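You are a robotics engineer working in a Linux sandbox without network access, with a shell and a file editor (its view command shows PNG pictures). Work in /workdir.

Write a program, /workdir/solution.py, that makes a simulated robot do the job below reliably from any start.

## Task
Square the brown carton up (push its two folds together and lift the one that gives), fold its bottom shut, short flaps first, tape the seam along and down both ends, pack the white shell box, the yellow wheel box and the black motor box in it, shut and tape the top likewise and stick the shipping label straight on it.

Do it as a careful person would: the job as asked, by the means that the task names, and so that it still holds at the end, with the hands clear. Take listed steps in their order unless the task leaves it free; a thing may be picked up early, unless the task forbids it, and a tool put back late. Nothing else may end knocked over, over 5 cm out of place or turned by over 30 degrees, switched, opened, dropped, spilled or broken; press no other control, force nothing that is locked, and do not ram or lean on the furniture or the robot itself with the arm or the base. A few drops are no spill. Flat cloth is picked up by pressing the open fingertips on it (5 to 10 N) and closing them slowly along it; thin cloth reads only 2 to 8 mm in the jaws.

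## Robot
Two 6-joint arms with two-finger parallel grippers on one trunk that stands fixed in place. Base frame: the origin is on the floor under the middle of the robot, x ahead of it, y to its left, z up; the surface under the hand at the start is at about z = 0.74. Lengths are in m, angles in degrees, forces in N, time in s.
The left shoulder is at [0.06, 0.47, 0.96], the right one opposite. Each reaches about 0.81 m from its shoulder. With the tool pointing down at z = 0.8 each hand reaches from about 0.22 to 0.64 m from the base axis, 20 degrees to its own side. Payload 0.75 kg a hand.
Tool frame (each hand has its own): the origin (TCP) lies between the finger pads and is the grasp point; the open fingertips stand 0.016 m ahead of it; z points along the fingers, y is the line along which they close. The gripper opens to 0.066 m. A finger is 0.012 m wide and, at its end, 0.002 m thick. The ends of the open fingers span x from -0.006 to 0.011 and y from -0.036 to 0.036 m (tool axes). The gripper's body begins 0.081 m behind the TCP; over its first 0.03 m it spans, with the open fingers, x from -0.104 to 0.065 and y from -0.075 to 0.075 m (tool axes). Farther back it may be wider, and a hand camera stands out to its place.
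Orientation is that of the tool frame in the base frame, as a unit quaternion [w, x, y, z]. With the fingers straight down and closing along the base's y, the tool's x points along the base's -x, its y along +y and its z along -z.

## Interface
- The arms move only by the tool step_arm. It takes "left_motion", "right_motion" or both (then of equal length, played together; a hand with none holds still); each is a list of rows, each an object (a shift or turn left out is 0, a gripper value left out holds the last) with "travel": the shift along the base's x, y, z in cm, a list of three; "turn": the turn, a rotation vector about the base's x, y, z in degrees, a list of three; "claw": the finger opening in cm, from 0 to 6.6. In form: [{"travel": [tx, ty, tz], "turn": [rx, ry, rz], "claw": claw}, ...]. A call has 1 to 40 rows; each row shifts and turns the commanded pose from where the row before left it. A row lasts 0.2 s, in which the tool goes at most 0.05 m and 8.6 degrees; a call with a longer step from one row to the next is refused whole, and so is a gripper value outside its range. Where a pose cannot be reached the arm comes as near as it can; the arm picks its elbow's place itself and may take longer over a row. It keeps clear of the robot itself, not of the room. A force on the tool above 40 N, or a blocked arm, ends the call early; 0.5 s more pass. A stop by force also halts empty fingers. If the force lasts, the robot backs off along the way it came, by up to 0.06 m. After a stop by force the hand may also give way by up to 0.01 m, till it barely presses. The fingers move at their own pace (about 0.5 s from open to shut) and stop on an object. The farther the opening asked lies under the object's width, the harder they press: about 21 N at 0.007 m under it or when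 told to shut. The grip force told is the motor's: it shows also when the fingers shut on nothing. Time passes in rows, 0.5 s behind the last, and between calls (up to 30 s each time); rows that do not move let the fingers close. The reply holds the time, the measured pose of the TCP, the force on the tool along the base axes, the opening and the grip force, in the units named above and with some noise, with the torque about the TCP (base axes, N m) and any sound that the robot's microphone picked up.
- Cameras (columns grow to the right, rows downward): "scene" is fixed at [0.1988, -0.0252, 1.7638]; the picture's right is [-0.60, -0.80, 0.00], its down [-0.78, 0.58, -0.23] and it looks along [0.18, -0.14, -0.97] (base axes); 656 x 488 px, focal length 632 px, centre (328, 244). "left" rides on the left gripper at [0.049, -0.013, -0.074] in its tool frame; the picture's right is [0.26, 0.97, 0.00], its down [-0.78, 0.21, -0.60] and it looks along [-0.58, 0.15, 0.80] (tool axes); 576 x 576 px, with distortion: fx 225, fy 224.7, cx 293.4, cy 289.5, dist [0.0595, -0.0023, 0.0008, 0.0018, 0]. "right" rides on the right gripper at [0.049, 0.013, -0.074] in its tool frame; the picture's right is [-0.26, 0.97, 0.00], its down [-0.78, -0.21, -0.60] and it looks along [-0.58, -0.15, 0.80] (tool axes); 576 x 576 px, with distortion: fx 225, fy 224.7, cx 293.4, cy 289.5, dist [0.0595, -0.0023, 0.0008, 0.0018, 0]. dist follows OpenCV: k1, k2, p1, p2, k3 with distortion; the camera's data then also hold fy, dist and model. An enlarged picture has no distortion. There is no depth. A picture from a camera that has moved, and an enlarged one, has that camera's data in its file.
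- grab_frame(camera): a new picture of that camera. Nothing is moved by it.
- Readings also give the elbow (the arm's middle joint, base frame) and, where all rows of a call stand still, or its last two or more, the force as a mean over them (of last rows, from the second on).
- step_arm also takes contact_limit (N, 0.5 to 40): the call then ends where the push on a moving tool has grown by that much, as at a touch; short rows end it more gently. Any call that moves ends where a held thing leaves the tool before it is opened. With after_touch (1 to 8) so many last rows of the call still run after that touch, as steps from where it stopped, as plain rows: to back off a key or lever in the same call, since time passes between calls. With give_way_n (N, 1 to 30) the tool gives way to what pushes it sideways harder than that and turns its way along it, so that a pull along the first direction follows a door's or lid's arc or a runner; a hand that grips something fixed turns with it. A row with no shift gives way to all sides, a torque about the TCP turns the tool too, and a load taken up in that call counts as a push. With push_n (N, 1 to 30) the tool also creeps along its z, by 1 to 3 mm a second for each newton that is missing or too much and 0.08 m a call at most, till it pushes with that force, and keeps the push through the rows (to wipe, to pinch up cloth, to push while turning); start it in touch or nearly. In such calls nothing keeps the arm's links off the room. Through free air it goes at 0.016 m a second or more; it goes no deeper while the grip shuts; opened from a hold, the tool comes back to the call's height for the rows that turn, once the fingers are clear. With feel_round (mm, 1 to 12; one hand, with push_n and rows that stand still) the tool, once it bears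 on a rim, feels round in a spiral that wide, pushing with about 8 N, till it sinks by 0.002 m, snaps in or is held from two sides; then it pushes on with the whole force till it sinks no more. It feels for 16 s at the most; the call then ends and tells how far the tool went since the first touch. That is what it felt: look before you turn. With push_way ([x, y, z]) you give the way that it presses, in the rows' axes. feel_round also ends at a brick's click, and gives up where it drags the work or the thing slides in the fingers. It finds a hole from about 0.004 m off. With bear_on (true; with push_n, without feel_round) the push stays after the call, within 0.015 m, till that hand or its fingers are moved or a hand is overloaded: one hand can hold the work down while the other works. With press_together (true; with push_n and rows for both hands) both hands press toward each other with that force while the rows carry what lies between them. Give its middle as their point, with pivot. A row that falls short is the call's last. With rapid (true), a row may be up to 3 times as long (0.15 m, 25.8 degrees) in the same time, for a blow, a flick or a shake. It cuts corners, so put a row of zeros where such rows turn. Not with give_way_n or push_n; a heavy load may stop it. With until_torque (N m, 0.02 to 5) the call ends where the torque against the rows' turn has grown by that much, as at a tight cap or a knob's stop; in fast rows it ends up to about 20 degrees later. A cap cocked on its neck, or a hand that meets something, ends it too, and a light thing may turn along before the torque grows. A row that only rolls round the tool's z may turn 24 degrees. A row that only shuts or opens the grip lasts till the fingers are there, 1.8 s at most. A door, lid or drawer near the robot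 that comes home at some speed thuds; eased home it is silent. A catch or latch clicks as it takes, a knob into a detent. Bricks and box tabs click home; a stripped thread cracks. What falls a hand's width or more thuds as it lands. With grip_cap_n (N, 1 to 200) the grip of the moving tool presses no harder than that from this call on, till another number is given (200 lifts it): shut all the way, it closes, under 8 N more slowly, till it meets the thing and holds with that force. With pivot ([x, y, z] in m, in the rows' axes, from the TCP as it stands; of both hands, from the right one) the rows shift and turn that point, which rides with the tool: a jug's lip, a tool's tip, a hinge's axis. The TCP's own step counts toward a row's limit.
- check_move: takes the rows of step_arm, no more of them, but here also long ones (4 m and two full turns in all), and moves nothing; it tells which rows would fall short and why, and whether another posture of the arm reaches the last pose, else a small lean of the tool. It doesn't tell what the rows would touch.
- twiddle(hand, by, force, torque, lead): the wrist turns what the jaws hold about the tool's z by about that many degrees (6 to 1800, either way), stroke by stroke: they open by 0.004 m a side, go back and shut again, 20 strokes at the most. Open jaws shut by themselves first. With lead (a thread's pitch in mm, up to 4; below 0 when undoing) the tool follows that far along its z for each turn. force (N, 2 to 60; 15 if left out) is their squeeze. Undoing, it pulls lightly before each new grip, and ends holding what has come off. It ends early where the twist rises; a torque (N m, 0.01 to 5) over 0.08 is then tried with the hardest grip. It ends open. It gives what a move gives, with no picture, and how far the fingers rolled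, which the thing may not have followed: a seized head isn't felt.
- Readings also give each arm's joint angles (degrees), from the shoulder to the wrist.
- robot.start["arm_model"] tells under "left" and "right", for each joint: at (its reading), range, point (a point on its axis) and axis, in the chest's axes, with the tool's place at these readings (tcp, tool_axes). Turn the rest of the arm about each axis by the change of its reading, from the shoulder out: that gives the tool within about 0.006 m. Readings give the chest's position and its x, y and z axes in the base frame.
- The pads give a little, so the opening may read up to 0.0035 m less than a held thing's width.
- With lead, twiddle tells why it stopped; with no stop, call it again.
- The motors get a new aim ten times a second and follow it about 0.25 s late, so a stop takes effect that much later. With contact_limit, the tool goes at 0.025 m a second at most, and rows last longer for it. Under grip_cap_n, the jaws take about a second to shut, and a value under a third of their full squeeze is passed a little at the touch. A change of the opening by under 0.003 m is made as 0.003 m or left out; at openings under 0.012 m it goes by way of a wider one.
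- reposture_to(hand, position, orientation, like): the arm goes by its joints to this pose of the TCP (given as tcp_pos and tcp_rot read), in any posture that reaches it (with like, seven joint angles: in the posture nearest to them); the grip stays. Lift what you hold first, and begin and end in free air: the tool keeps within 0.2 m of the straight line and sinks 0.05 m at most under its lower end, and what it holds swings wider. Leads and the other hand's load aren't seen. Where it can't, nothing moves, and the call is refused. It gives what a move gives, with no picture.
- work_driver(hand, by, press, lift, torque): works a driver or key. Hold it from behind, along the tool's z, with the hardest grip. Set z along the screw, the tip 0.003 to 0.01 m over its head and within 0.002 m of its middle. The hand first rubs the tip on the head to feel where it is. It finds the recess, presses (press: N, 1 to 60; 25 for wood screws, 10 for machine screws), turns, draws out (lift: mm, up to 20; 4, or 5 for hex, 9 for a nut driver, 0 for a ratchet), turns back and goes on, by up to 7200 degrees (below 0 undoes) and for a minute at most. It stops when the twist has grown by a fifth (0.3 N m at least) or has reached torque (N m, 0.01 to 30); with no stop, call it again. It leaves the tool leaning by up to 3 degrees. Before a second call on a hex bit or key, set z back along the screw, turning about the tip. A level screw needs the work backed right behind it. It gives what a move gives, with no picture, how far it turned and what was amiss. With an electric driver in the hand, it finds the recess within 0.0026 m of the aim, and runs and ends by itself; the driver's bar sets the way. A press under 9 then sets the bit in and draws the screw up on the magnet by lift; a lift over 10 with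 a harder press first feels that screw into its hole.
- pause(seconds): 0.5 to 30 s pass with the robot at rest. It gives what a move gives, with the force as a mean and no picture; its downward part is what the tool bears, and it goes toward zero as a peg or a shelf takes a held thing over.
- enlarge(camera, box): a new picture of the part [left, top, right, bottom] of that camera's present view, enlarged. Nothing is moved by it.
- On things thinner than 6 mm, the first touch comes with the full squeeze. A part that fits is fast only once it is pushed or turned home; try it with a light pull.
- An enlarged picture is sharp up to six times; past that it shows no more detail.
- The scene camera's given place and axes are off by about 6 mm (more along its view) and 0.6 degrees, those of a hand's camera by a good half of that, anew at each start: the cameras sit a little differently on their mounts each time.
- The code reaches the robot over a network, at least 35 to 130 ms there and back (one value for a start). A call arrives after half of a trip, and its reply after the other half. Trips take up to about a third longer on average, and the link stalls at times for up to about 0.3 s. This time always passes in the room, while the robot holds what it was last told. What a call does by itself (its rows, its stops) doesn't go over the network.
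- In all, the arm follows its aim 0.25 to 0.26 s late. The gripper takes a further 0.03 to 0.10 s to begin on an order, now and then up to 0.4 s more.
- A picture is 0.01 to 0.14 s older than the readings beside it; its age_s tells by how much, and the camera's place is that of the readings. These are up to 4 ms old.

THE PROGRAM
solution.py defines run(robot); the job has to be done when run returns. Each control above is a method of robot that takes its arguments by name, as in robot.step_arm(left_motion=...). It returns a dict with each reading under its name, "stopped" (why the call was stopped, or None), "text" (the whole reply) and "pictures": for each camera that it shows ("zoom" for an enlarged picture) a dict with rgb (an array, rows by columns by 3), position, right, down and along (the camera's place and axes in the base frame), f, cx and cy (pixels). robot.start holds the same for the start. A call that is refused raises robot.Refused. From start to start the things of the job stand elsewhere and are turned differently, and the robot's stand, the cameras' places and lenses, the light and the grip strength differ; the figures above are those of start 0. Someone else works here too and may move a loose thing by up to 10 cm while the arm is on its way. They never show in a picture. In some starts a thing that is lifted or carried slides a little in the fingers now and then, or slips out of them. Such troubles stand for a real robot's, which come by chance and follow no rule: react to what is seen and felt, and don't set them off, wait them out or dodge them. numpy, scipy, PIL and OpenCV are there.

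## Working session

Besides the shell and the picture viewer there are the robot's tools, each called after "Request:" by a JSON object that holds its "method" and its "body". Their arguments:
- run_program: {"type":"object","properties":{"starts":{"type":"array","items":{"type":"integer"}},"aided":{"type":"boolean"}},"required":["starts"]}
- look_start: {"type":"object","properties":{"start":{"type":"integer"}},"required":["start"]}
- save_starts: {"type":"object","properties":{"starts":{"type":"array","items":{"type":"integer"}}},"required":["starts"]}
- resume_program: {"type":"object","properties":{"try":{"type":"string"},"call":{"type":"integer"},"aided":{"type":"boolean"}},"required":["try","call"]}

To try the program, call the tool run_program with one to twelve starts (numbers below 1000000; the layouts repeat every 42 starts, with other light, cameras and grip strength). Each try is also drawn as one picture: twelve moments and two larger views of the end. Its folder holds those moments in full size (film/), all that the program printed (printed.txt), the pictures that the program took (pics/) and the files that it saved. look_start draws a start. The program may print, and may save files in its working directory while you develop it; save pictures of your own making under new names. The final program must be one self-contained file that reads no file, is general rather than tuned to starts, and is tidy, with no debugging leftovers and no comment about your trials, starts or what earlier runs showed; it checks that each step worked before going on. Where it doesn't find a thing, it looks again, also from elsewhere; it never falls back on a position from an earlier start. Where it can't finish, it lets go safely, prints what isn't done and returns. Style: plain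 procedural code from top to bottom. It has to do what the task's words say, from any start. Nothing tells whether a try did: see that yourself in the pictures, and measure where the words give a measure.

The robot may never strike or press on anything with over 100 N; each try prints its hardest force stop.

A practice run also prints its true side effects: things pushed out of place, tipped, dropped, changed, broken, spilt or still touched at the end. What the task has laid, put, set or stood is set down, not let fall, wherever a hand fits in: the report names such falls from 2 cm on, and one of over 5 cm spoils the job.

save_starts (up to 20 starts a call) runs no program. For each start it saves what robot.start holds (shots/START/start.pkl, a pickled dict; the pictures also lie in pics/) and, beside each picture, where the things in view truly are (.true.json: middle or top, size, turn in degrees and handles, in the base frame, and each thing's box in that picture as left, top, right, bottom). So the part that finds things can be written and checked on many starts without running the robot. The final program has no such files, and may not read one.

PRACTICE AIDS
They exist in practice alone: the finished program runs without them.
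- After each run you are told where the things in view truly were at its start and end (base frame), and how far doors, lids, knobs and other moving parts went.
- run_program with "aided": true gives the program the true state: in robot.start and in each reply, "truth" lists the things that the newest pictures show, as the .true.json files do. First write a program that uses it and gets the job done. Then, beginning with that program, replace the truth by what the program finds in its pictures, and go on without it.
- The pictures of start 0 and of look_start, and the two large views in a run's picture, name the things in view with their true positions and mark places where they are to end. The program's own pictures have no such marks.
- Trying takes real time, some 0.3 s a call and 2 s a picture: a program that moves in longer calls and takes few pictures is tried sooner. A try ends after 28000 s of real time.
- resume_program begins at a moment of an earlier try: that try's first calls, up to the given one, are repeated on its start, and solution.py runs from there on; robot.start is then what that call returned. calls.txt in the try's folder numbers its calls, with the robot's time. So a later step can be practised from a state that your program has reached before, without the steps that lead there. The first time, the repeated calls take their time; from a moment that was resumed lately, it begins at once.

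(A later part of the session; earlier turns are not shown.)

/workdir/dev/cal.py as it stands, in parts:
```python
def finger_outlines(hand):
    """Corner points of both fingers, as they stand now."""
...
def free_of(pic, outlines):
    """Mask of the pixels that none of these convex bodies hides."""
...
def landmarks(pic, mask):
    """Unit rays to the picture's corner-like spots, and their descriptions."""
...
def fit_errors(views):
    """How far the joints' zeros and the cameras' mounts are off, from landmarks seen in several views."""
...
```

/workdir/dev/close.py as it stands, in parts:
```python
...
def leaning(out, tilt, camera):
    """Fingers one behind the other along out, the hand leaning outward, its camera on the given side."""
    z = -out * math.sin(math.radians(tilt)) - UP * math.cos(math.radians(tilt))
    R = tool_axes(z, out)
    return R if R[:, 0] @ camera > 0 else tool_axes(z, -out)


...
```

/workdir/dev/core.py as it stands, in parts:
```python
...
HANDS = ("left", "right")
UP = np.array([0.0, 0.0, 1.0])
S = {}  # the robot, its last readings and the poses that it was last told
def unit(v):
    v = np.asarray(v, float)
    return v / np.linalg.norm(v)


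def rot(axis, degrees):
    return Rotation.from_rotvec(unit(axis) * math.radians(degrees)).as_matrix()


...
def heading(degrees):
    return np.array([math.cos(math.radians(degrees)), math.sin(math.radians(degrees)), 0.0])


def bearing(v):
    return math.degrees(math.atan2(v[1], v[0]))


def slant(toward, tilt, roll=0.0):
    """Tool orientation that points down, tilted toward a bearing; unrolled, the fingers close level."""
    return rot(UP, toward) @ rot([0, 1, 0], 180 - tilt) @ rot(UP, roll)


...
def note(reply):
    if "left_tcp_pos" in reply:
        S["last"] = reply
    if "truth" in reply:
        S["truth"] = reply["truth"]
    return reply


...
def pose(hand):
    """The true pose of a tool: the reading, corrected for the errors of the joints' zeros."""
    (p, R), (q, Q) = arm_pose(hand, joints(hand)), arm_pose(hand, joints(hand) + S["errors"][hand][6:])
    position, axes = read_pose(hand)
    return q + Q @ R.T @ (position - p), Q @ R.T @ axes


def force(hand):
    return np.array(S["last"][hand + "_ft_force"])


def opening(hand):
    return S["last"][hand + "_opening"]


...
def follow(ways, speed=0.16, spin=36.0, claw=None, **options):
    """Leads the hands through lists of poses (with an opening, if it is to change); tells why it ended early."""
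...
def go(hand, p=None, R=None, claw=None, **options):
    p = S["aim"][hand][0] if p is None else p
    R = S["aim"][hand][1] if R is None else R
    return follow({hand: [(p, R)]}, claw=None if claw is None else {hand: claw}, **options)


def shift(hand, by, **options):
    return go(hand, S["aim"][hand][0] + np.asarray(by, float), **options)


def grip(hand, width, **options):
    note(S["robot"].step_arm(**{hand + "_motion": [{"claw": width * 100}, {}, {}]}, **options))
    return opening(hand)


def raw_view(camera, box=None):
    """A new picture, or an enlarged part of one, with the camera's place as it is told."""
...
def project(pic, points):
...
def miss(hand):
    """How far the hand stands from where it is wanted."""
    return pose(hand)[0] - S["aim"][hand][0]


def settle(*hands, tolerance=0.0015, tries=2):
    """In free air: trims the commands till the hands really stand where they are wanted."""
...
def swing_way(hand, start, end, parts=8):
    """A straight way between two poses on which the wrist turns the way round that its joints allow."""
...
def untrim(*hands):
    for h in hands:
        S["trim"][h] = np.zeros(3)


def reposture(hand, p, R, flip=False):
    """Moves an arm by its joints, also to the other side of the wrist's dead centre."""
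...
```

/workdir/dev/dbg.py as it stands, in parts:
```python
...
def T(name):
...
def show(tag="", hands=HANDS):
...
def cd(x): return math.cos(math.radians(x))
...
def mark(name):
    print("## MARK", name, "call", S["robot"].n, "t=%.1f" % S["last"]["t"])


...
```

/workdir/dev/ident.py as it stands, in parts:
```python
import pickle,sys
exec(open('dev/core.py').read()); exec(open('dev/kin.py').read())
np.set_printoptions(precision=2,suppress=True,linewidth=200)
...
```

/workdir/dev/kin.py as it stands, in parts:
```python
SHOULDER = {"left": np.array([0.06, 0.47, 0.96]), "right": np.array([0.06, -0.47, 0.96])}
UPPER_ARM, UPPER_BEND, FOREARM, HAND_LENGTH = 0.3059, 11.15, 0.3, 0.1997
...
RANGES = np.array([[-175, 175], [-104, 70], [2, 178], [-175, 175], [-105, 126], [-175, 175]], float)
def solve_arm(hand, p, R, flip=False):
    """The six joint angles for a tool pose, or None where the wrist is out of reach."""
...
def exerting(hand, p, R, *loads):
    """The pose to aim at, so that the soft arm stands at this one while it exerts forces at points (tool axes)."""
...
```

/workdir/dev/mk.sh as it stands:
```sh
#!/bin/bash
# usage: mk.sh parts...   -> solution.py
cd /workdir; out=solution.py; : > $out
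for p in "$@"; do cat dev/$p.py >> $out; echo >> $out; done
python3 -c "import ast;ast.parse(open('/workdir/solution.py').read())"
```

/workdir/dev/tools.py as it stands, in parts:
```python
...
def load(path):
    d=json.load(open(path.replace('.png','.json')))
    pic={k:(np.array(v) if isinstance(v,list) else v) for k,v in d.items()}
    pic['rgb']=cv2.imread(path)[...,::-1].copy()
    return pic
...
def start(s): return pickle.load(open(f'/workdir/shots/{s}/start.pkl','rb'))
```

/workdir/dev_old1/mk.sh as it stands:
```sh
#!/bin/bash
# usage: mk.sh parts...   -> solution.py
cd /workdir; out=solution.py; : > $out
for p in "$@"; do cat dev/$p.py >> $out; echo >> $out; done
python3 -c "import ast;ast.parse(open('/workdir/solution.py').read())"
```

```bash
cd /workdir; mkdir -p dev/out/calcache; cat > dev/plan.py <<'EOF'


PLATFORM = {"centre": np.array([-0.02, 0.0, 0.80]), "yaw": 0.0, "size": np.array([0.4, 1.2, 0.06])}
TABLE = 0.74
REST = {"left": (np.array([0.3, 0.42, 1.1]), slant(0, 10)), "right": (np.array([0.3, -0.42, 1.1]), slant(0, 10))}


def sin(degrees):
    return math.sin(math.radians(degrees))


def cos(degrees):
    return math.cos(math.radians(degrees))


def across(v):
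    return np.cross(UP, v)


def level(point, z):
    return np.array([point[0], point[1], z])


def block(xs, ys, zs):
    return np.array([[x, y, z] for z in zs for y in ys for x in xs])


def hand_bodies(width):
    """The gripper's parts, each as eight corners in the tool's axes."""
    bodies = [block((-0.018, 0.018), (-0.077, 0.077), (-0.097, -0.072)),
              block((0.046, 0.072), (-0.026, 0.026), (-0.088, -0.064)),
              block((-0.105, -0.03), (-0.023, 0.023), (-0.15, -0.102)),
              block((-0.035, 0.03), (-0.04, 0.04), (-0.24, -0.097))]
    for side in (1, -1):
        tip, knuckle, root = [block((-half, half), (side * width / 2, side * (width / 2 + thick)), [z]) for half, thick, z
                              in ((0.007, 0.002, 0.016), (0.027, 0.024, -0.044), (0.027, 0.024, -0.072))]
        bodies += [np.vstack([tip, knuckle]), np.vstack([knuckle, root])]
    return bodies


def filled(corners, n=5):
    """Points all through a body of eight corners."""
    ends = np.stack([np.linspace(1, 0, n), np.linspace(0, 1, n)], 1)
    return np.einsum("ia,jb,kc,abcx->ijkx", ends, ends, ends, corners.reshape(2, 2, 2, 3)).reshape(-1, 3)


def distance_to(thing, points):
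    outside = np.abs((points - thing["centre"]) @ rot(UP, thing["yaw"])) - thing["size"] / 2
    return np.linalg.norm(np.maximum(outside, 0), axis=-1) + np.minimum(outside.max(-1), 0)


def room(place, things):
    """The least gap between a hand, at a pose and opening, and these things."""
    p, R, width = place
    points = p + np.vstack([filled(body) for body in hand_bodies(width)]) @ R.T
    return min(distance_to(thing, points).min() for thing in [PLATFORM, *things])


def ease(hand, p, R):
    """How well an arm can take a pose: 1 with room to spare, under 0 not at all."""
    q = solve_arm(hand, p, R)
    if q is None:
        return -1.0
    span = np.linalg.norm(p - HAND_LENGTH * R[:, 2] - SHOULDER[hand])
    return min(1.0, (0.595 - span) / 0.04, (min((q - RANGES[:, 0]).min(), (RANGES[:, 1] - q).min()) - 5) / 15,
               (q[4] - 12) / 15)


def others(*names):
    return [thing for name, thing in S["things"].items() if name not in names]


def travel(goals, height=1.0):
    """Takes the hands up, over whatever stands on the table, and down to these poses."""
    def above(place):
        return level(place[0], max(place[0][2], height)), *place[1:]

    rises = {hand: above(S["aim"][hand]) for hand in goals}
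    untrim(*goals)
    claw = {hand: goal[2] for hand, goal in goals.items() if len(goal) > 2}
    ways = {hand: [rises[hand]] + swing_way(hand, rises[hand], above(goal)[:2]) + [goal[:2]] for hand, goal in goals.items()}
    stopped = follow(ways, claw=claw, speed=0.22, spin=42)
    if not stopped:
        settle(*goals)
    return stopped


def rest(*hands):
    travel({hand: REST[hand] for hand in hands})
EOF
cat >> dev/cal.py <<'EOF'


LOOKOUTS = [(0.33, -0.20, 1.05, 30, 10, 0), (0.30, -0.16, 1.15, 5, 40, -35), (0.40, -0.15, 1.0, 30, 35, 40),
            (0.44, -0.30, 0.98, 70, 50, 10), (0.30, -0.36, 1.02, 20, 30, -60), (0.40, -0.2, 1.05, 100, 10, 60),
            (0.47, -0.2, 1.2, 40, 45, 0), (0.25, -0.25, 0.98, -10, 20, -30), (0.28, -0.5, 1.12, 0, 10, 0)]


def calibrate():
    """Looks at the table from many sides, and learns from that how far the arms' readings are off."""
    views = []
    for x, y, z, toward, tilt, roll in LOOKOUTS:
        goals = {"right": (np.array([x, y, z]), slant(toward, tilt, roll)),
                 "left": (np.array([x, -y, z]), slant(-toward, tilt, -roll))}
        follow({hand: swing_way(hand, S["aim"][hand], goal) for hand, goal in goals.items()}, speed=0.22, spin=42)
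        for hand in HANDS:
            views.append(raw_view(hand))
            views[-1]["mask"] = free_of(views[-1]["pic"], finger_outlines(hand))
    views.append(raw_view("scene"))
    middle = project(views[-1]["pic"], [0.42, 0, TABLE])
    corner = np.clip(middle - [164, 122], 0, [328, 244])
    views.append(raw_view("scene", [*corner, *(corner + [328, 244])]))
    for view in views:
        view["rays"], view["looks"] = landmarks(view["pic"], view.setdefault("mask", free_of(view["pic"], [])))
    S["errors"], doubt = fit_errors(views)
    return views, doubt
EOF
cat > dev/boxes.py <<'EOF'


BOX_SIZES = {"white": np.array([0.16, 0.05, 0.068]), "yellow": np.array([0.112, 0.032, 0.03]),
             "black": np.array([0.058, 0.042, 0.036])}
PARKING = {"white": (0.08, 0.27), "yellow": (0.10, 0.165), "black": (0.11, 0.075)}


def holds(box):
    """Ways to take a box by its sides: the tool's place and axes in the box's own axes, and what each costs."""
    depth = 0.022 if box["size"][2] > 0.05 else 0.016
    for tilt in (0, 12, -12, 24, -24, 36, -36):
        for roll in (0, 180):
            R = slant(0, tilt, roll)
            yield (box["size"][2] / 2 - depth) * UP - 0.016 * R[:, 2], R, abs(tilt) / 100


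def held_at(box, hold):
    turn = rot(UP, box["yaw"])
    return box["centre"] + turn @ hold[0], turn @ hold[1]


def plan_move(name, goals, hands=HANDS, obstacles=()):
    """The hand and hold that suit best for taking a box to one of these goals."""
    box, best = S["things"][name], None
    around = others(name)
    for hand in hands:
        for hold in holds(box):
            p, R = held_at(box, hold)
            first = min(ease(hand, p, R), ease(hand, p + 0.1 * UP, R), room((p, R, 0.066), around) / 0.012)
            for goal in goals if first > 0 else []:
                q, Q = held_at(goal, hold)
                second = min(ease(hand, q, Q), ease(hand, q + 0.1 * UP, Q),
                             room((q, Q, box["size"][1] + 0.008), around + list(obstacles)) / 0.006)
                worth = min(first, second) - hold[2] - goal.get("cost", 0) - 0.2 * (hand == "right")
                if second > 0 and (best is None or worth > best[0]):
                    best = worth, hand, hold, goal
    return best and best[1:]


def take_box(name, goals, **options):
    """Grips and lifts a box; tells the hand, the hold and the goal, or None."""
    for _ in range(4):
        plan = plan_move(name, goals, **options)
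        if plan is None:
            return None
        hand, hold, goal = plan
        box = S["things"][name]
        p, R = held_at(box, hold)
        travel({hand: (p + 0.075 * UP, R, 0.066)})
        seen = find_box(name, hand)
        if seen is None:
            return None
        if np.linalg.norm(seen["centre"] - box["centre"]) > 0.015 or abs(sin(seen["yaw"] - box["yaw"])) > 0.15:
            continue
        p, R = held_at(seen, hold)
        follow({hand: [(p + 0.045 * UP, R), (p, R)]}, speed=0.1)
        if abs(miss(hand)[2]) < 0.007:
            settle(hand)
            if abs(grip(hand, 0.0) - box["size"][1] + 0.001) < 0.005:
                shift(hand, 0.03 * UP, speed=0.08)
                return plan
        grip(hand, 0.066)
        shift(hand, 0.08 * UP)
    return None


def put_box(name, hand, hold, goal, height):
    """Carries the box in the hand to its goal and sets it down; tells whether it was still there."""
    p, R = held_at(goal, hold)
    width = goal["size"][1]
    travel({hand: (p + 0.025 * UP, R)}, height)
    there = opening(hand) > width - 0.008
    if there:
        go(hand, p - 0.003 * UP, speed=0.06)
        S["things"][name] = goal
    grip(hand, min(width + 0.012, 0.066))
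    shift(hand, 0.06 * UP, speed=0.1)
    return there


def park_box(name):
    """Sets a box aside on the robot's platform."""
    size = BOX_SIZES[name]
    centre = np.array([*PARKING[name], PLATFORM["centre"][2] + (PLATFORM["size"][2] + size[2]) / 2])
    goals = [{"centre": centre, "yaw": yaw, "size": size} for yaw in (0, 180)]
    plan = take_box(name, goals)
    return plan and put_box(name, *plan, 1.0)
EOF
cat > dev/stubs.py <<'EOF'

TRUE_NAMES={"white":"white shell box","yellow":"yellow wheel box","black":"black motor box","feeder":"label feeder","gun":"red tape gun"}
def look_for(name,cams=("scene","right","left")):
    for cam in cams:
        raw_view(cam)
        if any(t["name"]==name for t in S["truth"]): return T(name)
    return None
def find_box(name,hand):
    t=look_for(TRUE_NAMES[name],(hand,"scene"))
    if t is None: return None
    yaw=t["yaw"]; old=S["things"].get(name)
    if old is not None and cd(yaw-old["yaw"])<0: yaw+=180
    S["things"][name]={"centre":np.array(t["centre"]),"yaw":yaw,"size":BOX_SIZES[name]}
    return S["things"][name]
def dev_calibrate():
    key="%.4f_%.4f_%.4f"%tuple(S["robot"].start["left_tcp_pos"]); f="/workdir/dev/out/calcache/%s.pkl"%key
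    if os.path.exists(f): S["errors"]=pickle.load(open(f,"rb"))["errors"]; print("cached cal",key)
    else:
        views,doubt=calibrate(); raw_view("scene"); pickle.dump(dict(errors=S["errors"],views=views,doubt=doubt,truth=S["truth"]),open("cal_%s.pkl"%key,"wb"))
    for h in HANDS: S["aim"][h]=pose(h); S["bent"][h]=None
    rest(*HANDS)
    for h in HANDS: reposture(h,*REST[h])
def dev_survey():
    S["things"]={}
    for cam in ("scene","left","right"):
        raw_view(cam)
        for k,n in TRUE_NAMES.items():
            if any(t["name"]==n for t in S["truth"]):
                t=T(n); size=BOX_SIZES.get(k,{"feeder":np.array([0.12,0.17,0.08]),"gun":np.array([0.32,0.13,0.06])}.get(k))
                S["things"][k]={"centre":np.array(t["centre"]),"yaw":t["yaw"],"size":size}
    print("survey",list(S["things"]))
def find_flat():
    t=look_for("brown carton"); a=heading(t["yaw"]); return level(np.array(t["centre"])+0.075*a,TABLE),a
def theta():
    raw_view("scene")
    for t in S["truth"]:
        if t["name"].endswith(" wall") and "now" in t and "front" not in t["name"]: return 180-t["now"] if "back" in t["name"] else t["now"]
EOF
cat > dev/x.py <<'EOF'
RESUME=0
def body():
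    dev_calibrate(); dev_survey(); mark("surveyed")
    for name in ("white","yellow","black"):
        if name in S["things"]:
            print(name,park_box(name)); show(name); rest(*HANDS); raw_view("scene"); t=T(TRUE_NAMES[name]); print(t["centre"],t["yaw"]); mark("parked")
EOF
bash dev/mk.sh core kin plan close cal boxes dbg stubs x
```

```text
(no output)
```

Request:
{"method": "run_program", "body": {"starts": [2,31], "aided": true}}

```text
start 2: the program ran to its end; ended at 110 s after 72 calls; force stops 0; side effects: sold wheels is still touched; sold motor is still touched; picture: runs/062_start2/film.png
truly, at the start (base frame, m): brown carton middle [0.361, -0.221, 0.742], turned -95.0 degrees; white shell box middle [0.459, -0.053, 0.774], turned -176.0 degrees; brown carton inside top [0.317, -0.217, 0.818], turned -95.0 degrees; yellow wheel box middle [0.319, -0.005, 0.755], turned -122.0 degrees; black motor box middle [0.43, 0.104, 0.758], turned 174.0 degrees; shipping label middle [0.535, 0.117, 0.815], turned -91.0 degrees; brown carton back top flap middle [0.435, -0.379, 0.751], turned to 0.0 degrees (shut 90.0, open 0.0); brown carton back wall middle [0.347, -0.37, 0.751], turned to 178.0 degrees (shut 90.0, open 0.0); brown carton back bottom flap middle [0.259, -0.362, 0.751], turned to 0.0 degrees (shut 90.0, open 0.0); brown carton front top flap middle [0.45, -0.23, 0.742], turned to 0.0 degrees (shut 90.0, open 0.0); brown carton left top flap middle [0.449, -0.194, 0.748], turned to 0.0 degrees (shut 90.0, open 0.0); red tape gun middle [0.439, -0.599, 0.769], turned 7.0 degrees; brown carton left wall middle [0.365, -0.186, 0.748], turned to 2.0 degrees (shut 90.0, open 0.0); brown carton left bottom flap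 middle [0.28, -0.178, 0.748], turned to 0.0 degrees (shut 90.0, open 0.0); label feeder middle [0.573, 0.116, 0.777], turned -91.0 degrees; brown carton front bottom flap middle [0.273, -0.213, 0.742], turned to 0.0 degrees (shut 90.0, open 0.0)
truly, at the end (base frame, m): brown carton middle [0.361, -0.221, 0.742], turned -95.0 degrees; white shell box middle [0.459, -0.053, 0.774], turned -176.0 degrees; brown carton inside top [0.317, -0.217, 0.818], turned -95.0 degrees; yellow wheel box middle [0.095, 0.166, 0.848], turned 1.0 degrees; black motor box middle [0.099, 0.077, 0.851], turned 0.0 degrees; shipping label middle [0.535, 0.117, 0.815], turned -91.0 degrees; brown carton back wall middle [0.347, -0.37, 0.751], turned to 178.0 degrees (shut 90.0, open 0.0); brown carton back bottom flap middle [0.259, -0.362, 0.751], turned to 0.0 degrees (shut 90.0, open 0.0); red tote middle [0.425, 0.37, 0.754], turned -90.0 degrees; brown carton back top flap middle [0.435, -0.379, 0.751], turned to 0.0 degrees (shut 90.0, open 0.0); red tape gun middle [0.439, -0.599, 0.769], turned 7.0 degrees; brown carton front bottom flap middle [0.273, -0.213, 0.742], turned to 0.0 degrees (shut 90.0, open 0.0); brown carton left wall middle [0.365, -0.186, 0.748], turned to 2.0 degrees (shut 90.0, open 0.0); brown carton left bottom flap middle [0.28, -0.178, 0.748], turned to 0.0 degrees (shut 90.0, open 0.0); brown carton front top flap middle [0.45, -0.23, 0.742], turned to 0.0 degrees (shut 90.0, open 0.0); brown carton left top flap middle [0.449, -0.194, 0.748], turned to 0.0 degrees (shut 90.0, open 0.0)
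truly, parts that move: brown carton back top flap turns from 90 (shut) to 0 (open) degrees: 0 at the start, 0 to 0 on the way, 0 at the end; brown carton back wall turns from 90 (shut) to 0 (open) degrees: 178 at the start, 178 to 178 on the way, 178 at the end; brown carton back bottom flap turns from 90 (shut) to 0 (open) degrees: 0 at the start, 0 to 0 on the way, 0 at the end; brown carton front top flap turns from 90 (shut) to 0 (open) degrees: 0 at the start, 0 to 0 on the way, 0 at the end; brown carton left top flap turns from 90 (shut) to 0 (open) degrees: 0 at the start, 0 to 0 on the way, 0 at the end; brown carton left wall turns from 90 (shut) to 0 (open) degrees: 2 at the start, 2 to 2 on the way, 2 at the end; brown carton left bottom flap turns from 90 (shut) to 0 (open) degrees: 0 at the start, 0 to 0 on the way, 0 at the end; brown carton front bottom flap turns from 90 (shut) to 0 (open) degrees: 0 at the start, 0 to 0 on the way, 0 at the end
survey ['white', 'yellow', 'black', 'gun']
## MARK surveyed call 38 t=48.4
white None
white          t=48.4 | l p=[0.3   0.421 1.1  ] e=[0 1 0] r=[0.1 0.  0.1] F=[-3.8  1.3 -4.9] o=0.0659 | r p=[ 0.3   -0.42   1.099] e=[ 0  0 -1] r=[-0.1 -0.1  0.1] F=[-3.2 -1.7 -3.7] o=0.0659 
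[ 0.454 -0.053  0.774] -176.0
## MARK parked call 40 t=51.6
yellow True
yellow         t=74.9 | l p=[0.101 0.164 0.916] e=[ 1 -1 -1] r=[0.1 0.2 0.3] F=[ 0.4  0.2 -4.5] o=0.0441 | r p=[ 0.301 -0.42   1.101] e=[1 0 1] r=[-0.1 -0.  -0.1] F=[-0.6  0.7 -0.4] o=0.0659 
[0.09  0.166 0.848] 1.0
## MARK parked call 56 t=77.8
black True
black          t=103.3 | l p=[0.112 0.077 0.919] e=[ 2  2 -4] r=[0.  0.2 0.1] F=[-0.8  0.1 -3.2] o=0.0540 | r p=[ 0.301 -0.419  1.101] e=[1 1 1] r=[-0.2  0.2  0. ] F=[-0.8  0.  -0.3] o=0.0659 
[0.094 0.077 0.851] 0.0
## MARK parked call 72 t=109.5
## END call 72

start 31: the program ran to its end; ended at 150 s after 115 calls; force stops 0; side effects: sold shell broken; sold wheels is still touched; sold motor is still touched; picture: runs/062_start31/film.png
truly, at the start (base frame, m): brown carton middle [0.342, -0.055, 0.742], turned -103.0 degrees; white shell box middle [0.509, 0.133, 0.774], turned -6.0 degrees; brown carton inside top [0.299, -0.045, 0.818], turned -103.0 degrees; yellow wheel box middle [0.314, 0.252, 0.755], turned -10.0 degrees; black motor box middle [0.267, 0.345, 0.758], turned -62.0 degrees; shipping label middle [0.466, 0.273, 0.815], turned -83.0 degrees; brown carton left wall middle [0.35, -0.02, 0.748], turned to 2.0 degrees (shut 90.0, open 0.0); brown carton left top flap middle [0.433, -0.039, 0.748], turned to 0.0 degrees (shut 90.0, open 0.0); brown carton front top flap middle [0.429, -0.074, 0.742], turned to 0.0 degrees (shut 90.0, open 0.0); brown carton left bottom flap middle [0.267, -0.002, 0.748], turned to 0.0 degrees (shut 90.0, open 0.0); brown carton front bottom flap middle [0.256, -0.035, 0.742], turned to 0.0 degrees (shut 90.0, open 0.0); brown carton back wall middle [0.31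, -0.201, 0.751], turned to 178.0 degrees (shut 90.0, open 0.0); brown carton back top flap middle [0.396, -0.22, 0.751], turned to 0.0 degrees (shut 90.0, open 0.0); brown carton back bottom flap middle [0.223, -0.182, 0.751], turned to 0.0 degrees (shut 90.0, open 0.0); label feeder middle [0.504, 0.278, 0.777], turned -83.0 degrees; red tape gun middle [0.389, -0.399, 0.769], turned 7.0 degrees
truly, at the end (base frame, m): brown carton middle [0.342, -0.055, 0.742], turned -103.0 degrees; white shell box middle [0.511, 0.137, 0.774], turned -6.0 degrees; brown carton inside top [0.299, -0.045, 0.818], turned -103.0 degrees; yellow wheel box middle [0.105, 0.167, 0.848], turned 0.0 degrees; black motor box middle [0.114, 0.074, 0.851], turned 0.0 degrees; shipping label middle [0.466, 0.273, 0.815], turned -83.0 degrees; red tape gun middle [0.389, -0.399, 0.769], turned 7.0 degrees; red tote middle [0.375, 0.57, 0.754], turned -90.0 degrees; silver trophy middle [0.345, -0.635, 0.777], turned -99.0 degrees; gold trophy middle [0.255, -0.635, 0.777], turned -84.0 degrees; brown carton right wall middle [0.302, -0.235, 0.744], turned to 2.0 degrees (shut 90.0, open 0.0); brown carton right top flap middle [0.385, -0.254, 0.744], turned to -0.0 degrees (shut 90.0, open 0.0); label feeder middle [0.504, 0.278, 0.777], turned -83.0 degrees; brown carton back wall middle [0.31, -0.201, 0.751], turned to 178.0 degrees (shut 90.0, open 0.0); brown carton back top flap middle [0.396, -0.22, 0.751], turned to 0.0 degrees (shut 90.0, open 0.0); brown carton back bottom flap middle [0.223, -0.182, 0.751], turned to 0.0 degrees (shut 90.0, open 0.0)
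truly, parts that move: brown carton left wall turns from 90 (shut) to 0 (open) degrees: 2 at the start, 2 to 2 on the way, 2 at the end; brown carton left top flap turns from 90 (shut) to 0 (open) degrees: 0 at the start, 0 to 0 on the way, 0 at the end; brown carton front top flap turns from 90 (shut) to 0 (open) degrees: 0 at the start, 0 to 0 on the way, 0 at the end; brown carton left bottom flap turns from 90 (shut) to 0 (open) degrees: 0 at the start, 0 to 0 on the way, 0 at the end; brown carton front bottom flap turns from 90 (shut) to 0 (open) degrees: 0 at the start, 0 to 0 on the way, 0 at the end; brown carton back wall turns from 90 (shut) to 0 (open) degrees: 178 at the start, 178 to 178 on the way, 178 at the end; brown carton back top flap turns from 90 (shut) to 0 (open) degrees: 0 at the start, 0 to 0 on the way, 0 at the end; brown carton back bottom flap turns from 90 (shut) to 0 (open) degrees: 0 at the start, 0 to 0 on the way, 0 at the end
survey ['white', 'yellow', 'black', 'feeder', 'gun']
## MARK surveyed call 38 t=47.9
  !! call 45 heard: crack
white None
white          t=97.8 | l p=[0.502 0.137 0.874] e=[ 0  2 -8] r=[0.1 0.5 0.3] F=[-0.9  0.5 -4.3] o=0.0659 | r p=[ 0.302 -0.419  1.101] e=[2 1 1] r=[-0.1  0.  -0. ] F=[-1.  -0.4 -0.8] o=0.0659 
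[0.506 0.137 0.774] -6.0
## MARK parked call 81 t=103.9
yellow True
yellow         t=122.8 | l p=[0.101 0.167 0.916] e=[ 1  2 -1] r=[0.1 0.2 0. ] F=[ 0.1  0.6 -4.8] o=0.0441 | r p=[ 0.301 -0.419  1.102] e=[1 1 2] r=[-0.1 -0.1  0.1] F=[-0.8 -0.8 -0.5] o=0.0659 
[0.101 0.167 0.848] 0.0
## MARK parked call 99 t=127.2
black True
black          t=144.5 | l p=[0.108 0.075 0.918] e=[-2  0 -5] r=[0.2 0.2 0.1] F=[-0.9  0.5 -4.1] o=0.0540 | r p=[ 0.3   -0.421  1.098] e=[ 0 -1 -2] r=[-0.2  0.2 -0.1] F=[2.  0.1 1.4] o=0.0659 
[0.109 0.074 0.851] 0.0
## MARK parked call 115 t=150.4
## END call 115
```

```bash
cd /workdir; cp runs/062_*/cal_*.pkl dev/out/calcache/; for f in dev/out/calcache/cal_*; do mv $f ${f/cal_/}; done; ls dev/out/calcache; awk '/^--- 4[3-6] /,/^--- 47 /' runs/062_start31/texts.txt | grep -E "^---|left_(tcp_pos|ft_force|opening|gripper_force)|heard|stop" | head -40; grep -n -i "white" -A3 shots/31/pics/000_scene.true.json | head -30
```

```text
0.3532_0.0250_1.0087.pkl
0.3901_0.3054_1.0374.pkl
--- 43 step_arm
left_tcp_pos: [0.5027, 0.1297, 0.7959]
left_ft_force: [6.2, -7.2, -1.4]
left_opening: 0.0659
left_gripper_force: 0.1
--- 44 step_arm
left_tcp_pos: [0.5025, 0.1296, 0.7976]
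left_ft_force: [-2.6, 2.9, -3.5]
left_opening: 0.0659
left_gripper_force: 0.1
--- 45 step_arm
left_tcp_pos: [0.5029, 0.1284, 0.8006]
left_ft_force: [-3.0, 2.4, -0.1]
left_opening: 0.0433
left_gripper_force: 28.0
heard: crack
--- 46 step_arm
left_tcp_pos: [0.5031, 0.1282, 0.8012]
left_ft_force: [-2.3, 0.9, -3.0]
left_opening: 0.0659
left_gripper_force: 0.0
--- 47 step_arm
1:{"time_s": 0.0, "things": [{"name": "brown carton", "centre": [0.342, -0.055, 0.742], "size": [0.22, 0.101, 0.004], "yaw": -103.0, "tilt": 0, "foot_top_z": [0.74, 0.743]}, {"name": "white shell box", "centre": [0.509, 0.133, 0.774], "size": [0.16, 0.05, 0.068], "yaw": -6.0, "tilt": 0, "foot_top_z": [0.74, 0.808], "box": [250, 138, 283, 228]}, {"name": "brown carton inside", "top": [0.299, -0.045, 0.818], "size": [0.208, 0.138], "yaw": -103.0}, {"name": "yellow wheel box", "centre": [0.314, 0.252, 0.755], "size": [0.112, 0.032, 0.03], "yaw": -10.0, "tilt": 0, "foot_top_z": [0.74, 0.77], "box": [210, 264, 232, 324]}, {"name": "black motor box", "centre": [0.267, 0.345, 0.758], "size": [0.058, 0.042, 0.036], "yaw": -62.0, "tilt": 0, "foot_top_z": [0.74, 0.776], "box": [153, 308, 196, 345]}, {"name": "shipping label", "centre": [0.466, 0.273, 0.815], "size": [0.06, 0.09, 0.0], "yaw": -83.0, "tilt": 0, "foot_top_z": [0.814, 0.816], "box": [171, 185, 214, 240]}, {"name": "brown carton left wall", "centre": [0.35, -0.02, 0.748], "moves": "turns", "axis": [-0.98, 0.22, 0.0], "pivot": [0.334, -0.094, 0.749], "now": 2.0, "shut_open": [90.0, 0.0], "box": [318, 228, 398, 281]}, {"name": "brown carton left top flap", "centre": [0.433, -0.039, 0.748], "handles": [[0.462, -0.045, 0.748]], "moves": "turns", "axis": [0.22, 0.98, -0.03], "pivot": [0.396, -0.03, 0.748], "now": 0.0, "shut_open": [90.0, 0.0], "box": [323,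 190, 380, 231]}, {"name": "brown carton front top flap", "centre": [0.429, -0.074, 0.742], "handles": [[0.458, -0.08, 0.742]], "moves": "turns", "axis": [-0.22, -0.98, 0.0], "pivot": [0.392, -0.066, 0.742], "now": 0.0, "shut_open": [90.0, 0.0], "box": [326, 189, 379, 193]}, {"name": "brown carton left bottom flap", "centre": [0.267, -0.002, 0.748], "handles": [[0.233, -0.019, 0.749]], "moves": "turns", "axis": [-0.22, -0.98, 0.03], "pivot": [0.304, -0.01, 0.748], "now": 0.0, "shut_open": [90.0, 0.0], "box": [317, 276, 395, 320]}, {"name": "brown carton front bottom flap", "centre": [0.256, -0.035, 0.742], "handles": [[0.234, 0.006, 0.742]], "moves": "turns", "axis": [0.22, 0.98, 0.0], "pivot": [0.293, -0.044, 0.742], "now": 0.0, "shut_open": [90.0, 0.0], "box": [317, 282, 419, 324]}, {"name": "brown carton back wall", "centre": [0.31, -0.201, 0.751], "moves": "turns", "axis": [-0.98, 0.22, 0.0], "pivot": [0.286, -0.308, 0.749], "now": 178.0, "shut_open": [90.0, 0.0], "box": [395, 240, 511, 290]}, {"name": "brown carton back top flap", "centre": [0.396, -0.22, 0.751], "handles": [[0.426, -0.227, 0.751]], "moves": "turns", "axis": [0.22, 0.98, 0.0], "pivot": [0.359, -0.212, 0.751], "now": 0.0, "shut_open": [90.0, 0.0], "box": [421, 194, 510, 234]}, {"name": "brown carton back bottom flap", "centre": [0.223, -0.182, 0.751], "handles": [[0.186, -0.21, 0.751]], "moves": "turns", "axis": [-0.22, -0.98, 0.0], "pivot": [0.26, -0.19, 0.751], "now": 0.0, "shut_open": [90.0, 0.0], "box": [396, 282, 509, 327]}, {"name": "label feeder", "centre": [0.504, 0.278, 0.777], "size": [0.12, 0.118, 0.075], "yaw": -83.0, "tilt": 0, "foot_top_z": [0.74, 0.815], "box": [150, 156, 232, 234]}, {"name": "red tape gun", "centre": [0.389, -0.399, 0.769], "size": [0.307, 0.125, 0.058], "yaw": 7.0, "tilt":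 0, "foot_top_z": [0.74, 0.798], "handles": [[0.298, -0.428, 0.769]], "box": [506, 117, 592, 272]}]}
```

```bash
cd /workdir; python3 - <<'EOF'
s=open('dev/boxes.py').read()
s=s.replace('PARKING = {"white": (0.08, 0.27), "yellow": (0.10, 0.165), "black": (0.11, 0.075)}','PARKING = {"white": (0.08, 0.26), "yellow": (0.11, 0.17), "black": (-0.01, 0.16)}\nRELAY = (0.08, 0.04)  # where both arms reach\nGENTLE = 7  # the white box is crushed by a full grip')
s=s.replace('abs(grip(hand, 0.0) - box["size"][1] + 0.001) < 0.005','abs(grip(hand, 0.0, grip_cap_n=GENTLE) - box["size"][1]) < 0.005')
s=s.replace("    grip(hand, min(width + 0.012, 0.066))","    grip(hand, min(width + 0.012, 0.066), grip_cap_n=200)")
s=s[:s.index("def park_box")]+'''def park_box(name):
    """Sets a box aside on the robot's platform."""
    size = BOX_SIZES[name]

    def goals(spot):
        centre = np.array([*spot, PLATFORM["centre"][2] + (PLATFORM["size"][2] + size[2]) / 2])
        return [{"centre": centre, "yaw": yaw, "size": size} for yaw in (0, 180)]

    if plan_move(name, goals(PARKING[name]), ["left"]) is None:
        rest("left")
        plan = take_box(name, goals(RELAY), hands=["right"])
        if not (plan and put_box(name, *plan, 1.0)):
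            return False
        rest("right")
    plan = take_box(name, goals(PARKING[name]), hands=["left"])
    return plan and put_box(name, *plan, 1.0)
'''
open('dev/boxes.py','w').write(s)
s=open('dev/plan.py').read()
s=s.replace('[-0.02, 0.0, 0.80]','[-0.02, 0.0, 0.803]')
open('dev/plan.py','w').write(s)
s=open('dev/core.py').read()
s=s.replace('''    note(S["robot"].step_arm(**{hand + "_motion": [{"claw": width * 100}, {}, {}]}, **options))''','''    note(S["robot"].step_arm(**{hand + "_motion": [{"claw": width * 100}, {}, {}, {}]}, **options))''')
open('dev/core.py','w').write(s)
EOF
cat > dev/flat.py <<'EOF'


TIP = np.array([0.0, 0.0, 0.016])


def tip_of(hand):
    p, R = pose(hand)
    return p + R @ TIP


def pushing(hand, tip, R, push):
    """The pose to aim at, so that the shut fingertips stand at a point and exert a force there."""
    return exerting(hand, tip - R @ TIP, R, (np.asarray(push, float), TIP))


def drag_flat(middle, along, goal, press):
    R = slant(45, 12)
    start, end = [level(point - 0.02 * along, TABLE + 0.012) for point in (middle, goal)]
    travel({"right": (start + 0.02 * UP - R @ TIP, R, 0.0)})
    follow({"right": [pushing("right", start, R, -press * UP),
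                      pushing("right", end, R, -press * UP + 0.4 * press * unit(end - start))]}, speed=0.08)
    go("right", *pushing("right", end + 0.03 * UP, R, [0, 0, 0]))
EOF
cat > dev/x.py <<'EOF'
RESUME=0
def body():
    dev_calibrate(); dev_survey(); mark("surveyed")
    for name in ("white","yellow","black"):
        print(name,park_box(name),S["last"]["t"])
    rest("left"); mark("parked")
    m,a=find_flat(); gun=S["things"]["gun"]["centre"]; dx,dy=gun[0]-0.384,gun[1]+0.6
    goal=np.array([0.33+0.6*dx,max(-0.2,-0.25+dy),TABLE]); drag_flat(m,a,goal,7); rest("right")
    m,a=find_flat(); print("drag",goal,m,bearing(a)); mark("dragged"); b=across(a)
    out={"left":-a,"right":a}; R={"left":leaning(-a,38,b),"right":leaning(a,38,-b)}
    fold={h:m+0.186*out[h]-0.01*b for h in HANDS}
    for h in HANDS: print(h,solve_arm(h,fold[h]-R[h]@TIP,R[h]),room((fold[h]+0.015*out[h]-R[h]@TIP,R[h],0),others()))
    travel({h:(fold[h]+0.015*out[h]+0.02*UP-R[h]@TIP,R[h],0.0) for h in HANDS})
    follow({h:[pushing(h,fold[h]+0.015*out[h]-0.002*UP,R[h],-5*UP)] for h in HANDS},speed=0.06)
    z={h:tip_of(h)[2] for h in HANDS}; print("table",z,force("left"),force("right")); mark("touch")
    for dz in (0.0065,0.004,0.009):
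        m,a=find_flat(); fold={h:level(m+0.186*out[h]-0.01*b,z[h]) for h in HANDS}; untrim(*HANDS)
        follow({"left":[pushing("left",fold["left"]+0.005*out["left"],R["left"],-4*UP)],"right":[pushing("right",fold["right"]+0.012*a+dz*UP,R["right"],0*UP)]}); settle("right",tolerance=0.0007,tries=3)
        print("dz",dz,"got %.4f"%(tip_of("right")[2]-z["right"]))
        for F,up in ((3,0),(8,0.002),(14,0.005),(20,0.009),(26,0.013),(32,0.015)):
            follow({"left":[pushing("left",fold["left"]+0.003*out["left"],R["left"],F*a-6*UP)],"right":[pushing("right",fold["right"]-0.003*a+(dz+up)*UP,R["right"],-F*a+0.5*UP)]},speed=0.05)
            th=theta(); print("  F",F,"th",th,"gap %.4f"%np.linalg.norm(tip_of("right")-tip_of("left")),"z %.4f %.4f"%(tip_of("left")[2]-z["left"],tip_of("right")[2]-z["right"]),force("left").round(),force("right").round(),S["last"]["stopped"] or "")
            if th and th>4.5: break
        follow({"left":[pushing("left",fold["left"]+0.01*out["left"],R["left"],-3*UP)],"right":[pushing("right",fold["right"]+0.01*a+(dz+0.004)*UP,R["right"],0*UP)]},speed=0.06)
        follow({"right":[pushing("right",fold["right"]+0.01*a+0.04*UP,R["right"],0*UP),pushing("right",fold["right"]-0.03*a+0.04*UP,R["right"],0*UP),pushing("right",fold["right"]-0.03*a+0.01*UP,R["right"],-5*UP),pushing("right",fold["right"]-0.03*a+0.04*UP,R["right"],0*UP),pushing("right",fold["right"]+0.02*a+0.03*UP,R["right"],0*UP)]},speed=0.1); print("  flat again",theta())
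EOF
bash dev/mk.sh core kin plan close cal boxes flat dbg stubs x
```

```text
(no output)
```

Request:
{"method": "run_program", "body": {"starts": [2], "aided": true}}

```text
start 2: the program ran to its end; ended at 214 s after 141 calls; force stops 0; side effects: sold shell is still touched; sold wheels is still touched; sold motor is still touched; picture: runs/063_start2/film.png
truly, at the start (base frame, m): brown carton middle [0.361, -0.221, 0.742], turned -95.0 degrees; white shell box middle [0.459, -0.053, 0.774], turned -176.0 degrees; brown carton inside top [0.317, -0.217, 0.818], turned -95.0 degrees; yellow wheel box middle [0.319, -0.005, 0.755], turned -122.0 degrees; black motor box middle [0.43, 0.104, 0.758], turned 174.0 degrees; shipping label middle [0.535, 0.117, 0.815], turned -91.0 degrees; brown carton back top flap middle [0.435, -0.379, 0.751], turned to 0.0 degrees (shut 90.0, open 0.0); brown carton back wall middle [0.347, -0.37, 0.751], turned to 178.0 degrees (shut 90.0, open 0.0); brown carton back bottom flap middle [0.259, -0.362, 0.751], turned to 0.0 degrees (shut 90.0, open 0.0); brown carton front top flap middle [0.45, -0.23, 0.742], turned to 0.0 degrees (shut 90.0, open 0.0); brown carton left top flap middle [0.449, -0.194, 0.748], turned to 0.0 degrees (shut 90.0, open 0.0); red tape gun middle [0.439, -0.599, 0.769], turned 7.0 degrees; brown carton left wall middle [0.365, -0.186, 0.748], turned to 2.0 degrees (shut 90.0, open 0.0); brown carton left bottom flap middle [0.28, -0.178, 0.748], turned to 0.0 degrees (shut 90.0, open 0.0); label feeder middle [0.573, 0.116, 0.777], turned -91.0 degrees; brown carton front bottom flap middle [0.273, -0.213, 0.742], turned to 0.0 degrees (shut 90.0, open 0.0)
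truly, at the end (base frame, m): white shell box middle [0.064, 0.262, 0.867], turned 1.0 degrees; brown carton inside top [0.329, -0.119, 0.818], turned -95.0 degrees; yellow wheel box middle [0.106, 0.173, 0.848], turned 1.0 degrees; black motor box middle [-0.03, 0.162, 0.851], turned -3.0 degrees; shipping label middle [0.535, 0.117, 0.815], turned -91.0 degrees; brown carton left wall middle [0.376, -0.088, 0.748], turned to 2.0 degrees (shut 90.0, open 0.0); brown carton right wall middle [0.355, -0.308, 0.744], turned to 2.0 degrees (shut 90.0, open 0.0); brown carton left bottom flap middle [0.292, -0.08, 0.748], turned to 0.0 degrees (shut 90.0, open 0.0); brown carton right bottom flap middle [0.271, -0.299, 0.744], turned to -0.0 degrees (shut 90.0, open 0.0); brown carton back wall middle [0.359, -0.273, 0.751], turned to 178.0 degrees (shut 90.0, open 0.0); brown carton left top flap middle [0.461, -0.096, 0.748], turned to 0.0 degrees (shut 90.0, open 0.0); brown carton front bottom flap middle [0.284, -0.115, 0.742], turned to 0.1 degrees (shut 90.0, open 0.0); brown carton back bottom flap middle [0.27, -0.264, 0.751], turned to 0.0 degrees (shut 90.0, open 0.0); brown carton back top flap middle [0.447, -0.281, 0.751], turned to 0.0 degrees (shut 90.0, open 0.0); brown carton front top flap middle [0.461, -0.132, 0.742], turned to 0.2 degrees (shut 90.0, open 0.0); red tape gun middle [0.439, -0.599, 0.769], turned 7.0 degrees
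truly, parts that move: brown carton back top flap turns from 90 (shut) to 0 (open) degrees: 0 at the start, 0 to 0 on the way, 0 at the end; brown carton back wall turns from 90 (shut) to 0 (open) degrees: 178 at the start, 178 to 178 on the way, 178 at the end; brown carton back bottom flap turns from 90 (shut) to 0 (open) degrees: 0 at the start, 0 to 0 on the way, 0 at the end; brown carton front top flap turns from 90 (shut) to 0 (open) degrees: 0 at the start, 0 to 0.2 on the way, 0.2 at the end; brown carton left top flap turns from 90 (shut) to 0 (open) degrees: 0 at the start, 0 to 0 on the way, 0 at the end; brown carton left wall turns from 90 (shut) to 0 (open) degrees: 2 at the start, 2 to 2 on the way, 2 at the end; brown carton left bottom flap turns from 90 (shut) to 0 (open) degrees: 0 at the start, 0 to 0 on the way, 0 at the end; brown carton front bottom flap turns from 90 (shut) to 0 (open) degrees: 0 at the start, 0 to 0.1 on the way, 0.1 at the end
cached cal 0.3532_0.0250_1.0087
survey ['white', 'yellow', 'black', 'gun']
## MARK surveyed call 8 t=8.4
white True 63.9
yellow True 88.0
black True 142.8
## MARK parked call 72 t=150.5
drag [ 0.36 -0.2   0.74] [ 0.361 -0.198  0.74 ] -95.0
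## MARK dragged call 80 t=163.4
left [ 47.567  47.076  87.648  59.524  31.743 174.055] 0.09023813640986067
right [ -9.563  27.232 137.797  67.766  41.53  -67.145] 0.016462938931681645
  !! call 81 left hand out of reach, approached as far as the arm can: row 31 (row 31: joint 6 at its end (1 is at the shoulder); short by 0.01 m and 1.0 degrees)
  !! call 82 left hand out of reach, approached as far as the arm can: row 2 (row 2: joint 6 at its end (1 is at the shoulder); short by 0.019 m and 0.0 degrees)
table {'left': np.float64(0.8107260317154436), 'right': np.float64(0.7797319681979236)} [-2.5  3.8  2.3] [ 1.2 -0.4  2.8]
## MARK touch call 82 t=171.5
dz 0.0065 got 0.0069
  F 3 th 2.0 gap 0.3675 z 0.0026 0.0073 [-4.  5.  2.] [ 3. -2. -4.] 
  F 8 th 2.0 gap 0.3586 z 0.0074 0.0100 [-4.  4. -1.] [ 3. -0. -5.] 
  F 14 th 2.0 gap 0.3483 z 0.0110 0.0143 [ 0.  0. -1.] [ 4. -2. -5.] 
  F 20 th 2.0 gap 0.3388 z 0.0144 0.0195 [-1.  2. -2.] [ 4.  0. -4.] 
  F 26 th 2.0 gap 0.3292 z 0.0175 0.0245 [ 0.  1. -2.] [ 3. -0. -4.] 
  F 32 th 2.0 gap 0.3194 z 0.0211 0.0284 [ 1.  1. -3.] [ 4.  0. -4.] 
  flat again 2.0
dz 0.004 got 0.0043
  F 3 th 2.0 gap 0.3665 z 0.0037 0.0052 [-5.  6.  2.] [ 5. -1. -4.] 
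  F 8 th 2.0 gap 0.3586 z 0.0047 0.0080 [-2.  4. -0.] [ 4. -1. -5.] 
  F 14 th 2.0 gap 0.3475 z 0.0092 0.0123 [-1.  2. -2.] [ 4.  0. -5.] 
  F 20 th 2.0 gap 0.3375 z 0.0146 0.0170 [ 0.  1. -1.] [ 3.  0. -6.] 
  F 26 th 2.0 gap 0.3278 z 0.0183 0.0226 [-0.  1. -3.] [ 3. -0. -4.] 
  F 32 th 2.0 gap 0.3176 z 0.0221 0.0263 [-0.  0. -2.] [ 5. -1. -5.] 
  flat again 2.0
dz 0.009 got 0.0081
  F 3 th 2.0 gap 0.3666 z 0.0035 0.0094 [-5.  5.  2.] [ 5. -1. -5.] 
  F 8 th 2.0 gap 0.3567 z 0.0083 0.0121 [-2.  4. -0.] [ 4. -1. -6.] 
  F 14 th 2.0 gap 0.3474 z 0.0123 0.0170 [-1.  2. -2.] [ 4.  0. -6.] 
  F 20 th 2.0 gap 0.3368 z 0.0168 0.0220 [ 2. -2. -2.] [ 4.  0. -5.] 
  F 26 th 2.0 gap 0.3276 z 0.0196 0.0270 [-2.  1. -3.] [ 4. -0. -5.] 
  F 32 th 2.0 gap 0.3171 z 0.0240 0.0309 [-1.  1. -2.] [ 4. -1. -4.] 
  flat again 2.0
## END call 141
```

```bash
cd /workdir; head -20 runs/063_start2/printed.txt
```

```text
cached cal 0.3532_0.0250_1.0087
survey ['white', 'yellow', 'black', 'gun']
## MARK surveyed call 8 t=8.4
white True 63.9
yellow True 88.0
black True 142.8
## MARK parked call 72 t=150.5
drag [ 0.36 -0.2   0.74] [ 0.361 -0.198  0.74 ] -95.0
## MARK dragged call 80 t=163.4
left [ 47.567  47.076  87.648  59.524  31.743 174.055] 0.09023813640986067
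right [ -9.563  27.232 137.797  67.766  41.53  -67.145] 0.016462938931681645
  !! call 81 left hand out of reach, approached as far as the arm can: row 31 (row 31: joint 6 at its end (1 is at the shoulder); short by 0.01 m and 1.0 degrees)
  !! call 82 left hand out of reach, approached as far as the arm can: row 2 (row 2: joint 6 at its end (1 is at the shoulder); short by 0.019 m and 0.0 degrees)
table {'left': np.float64(0.8107260317154436), 'right': np.float64(0.7797319681979236)} [-2.5  3.8  2.3] [ 1.2 -0.4  2.8]
## MARK touch call 82 t=171.5
dz 0.0065 got 0.0069
  F 3 th 2.0 gap 0.3675 z 0.0026 0.0073 [-4.  5.  2.] [ 3. -2. -4.] 
  F 8 th 2.0 gap 0.3586 z 0.0074 0.0100 [-4.  4. -1.] [ 3. -0. -5.] 
  F 14 th 2.0 gap 0.3483 z 0.0110 0.0143 [ 0.  0. -1.] [ 4. -2. -5.] 
  F 20 th 2.0 gap 0.3388 z 0.0144 0.0195 [-1.  2. -2.] [ 4.  0. -4.] 
```

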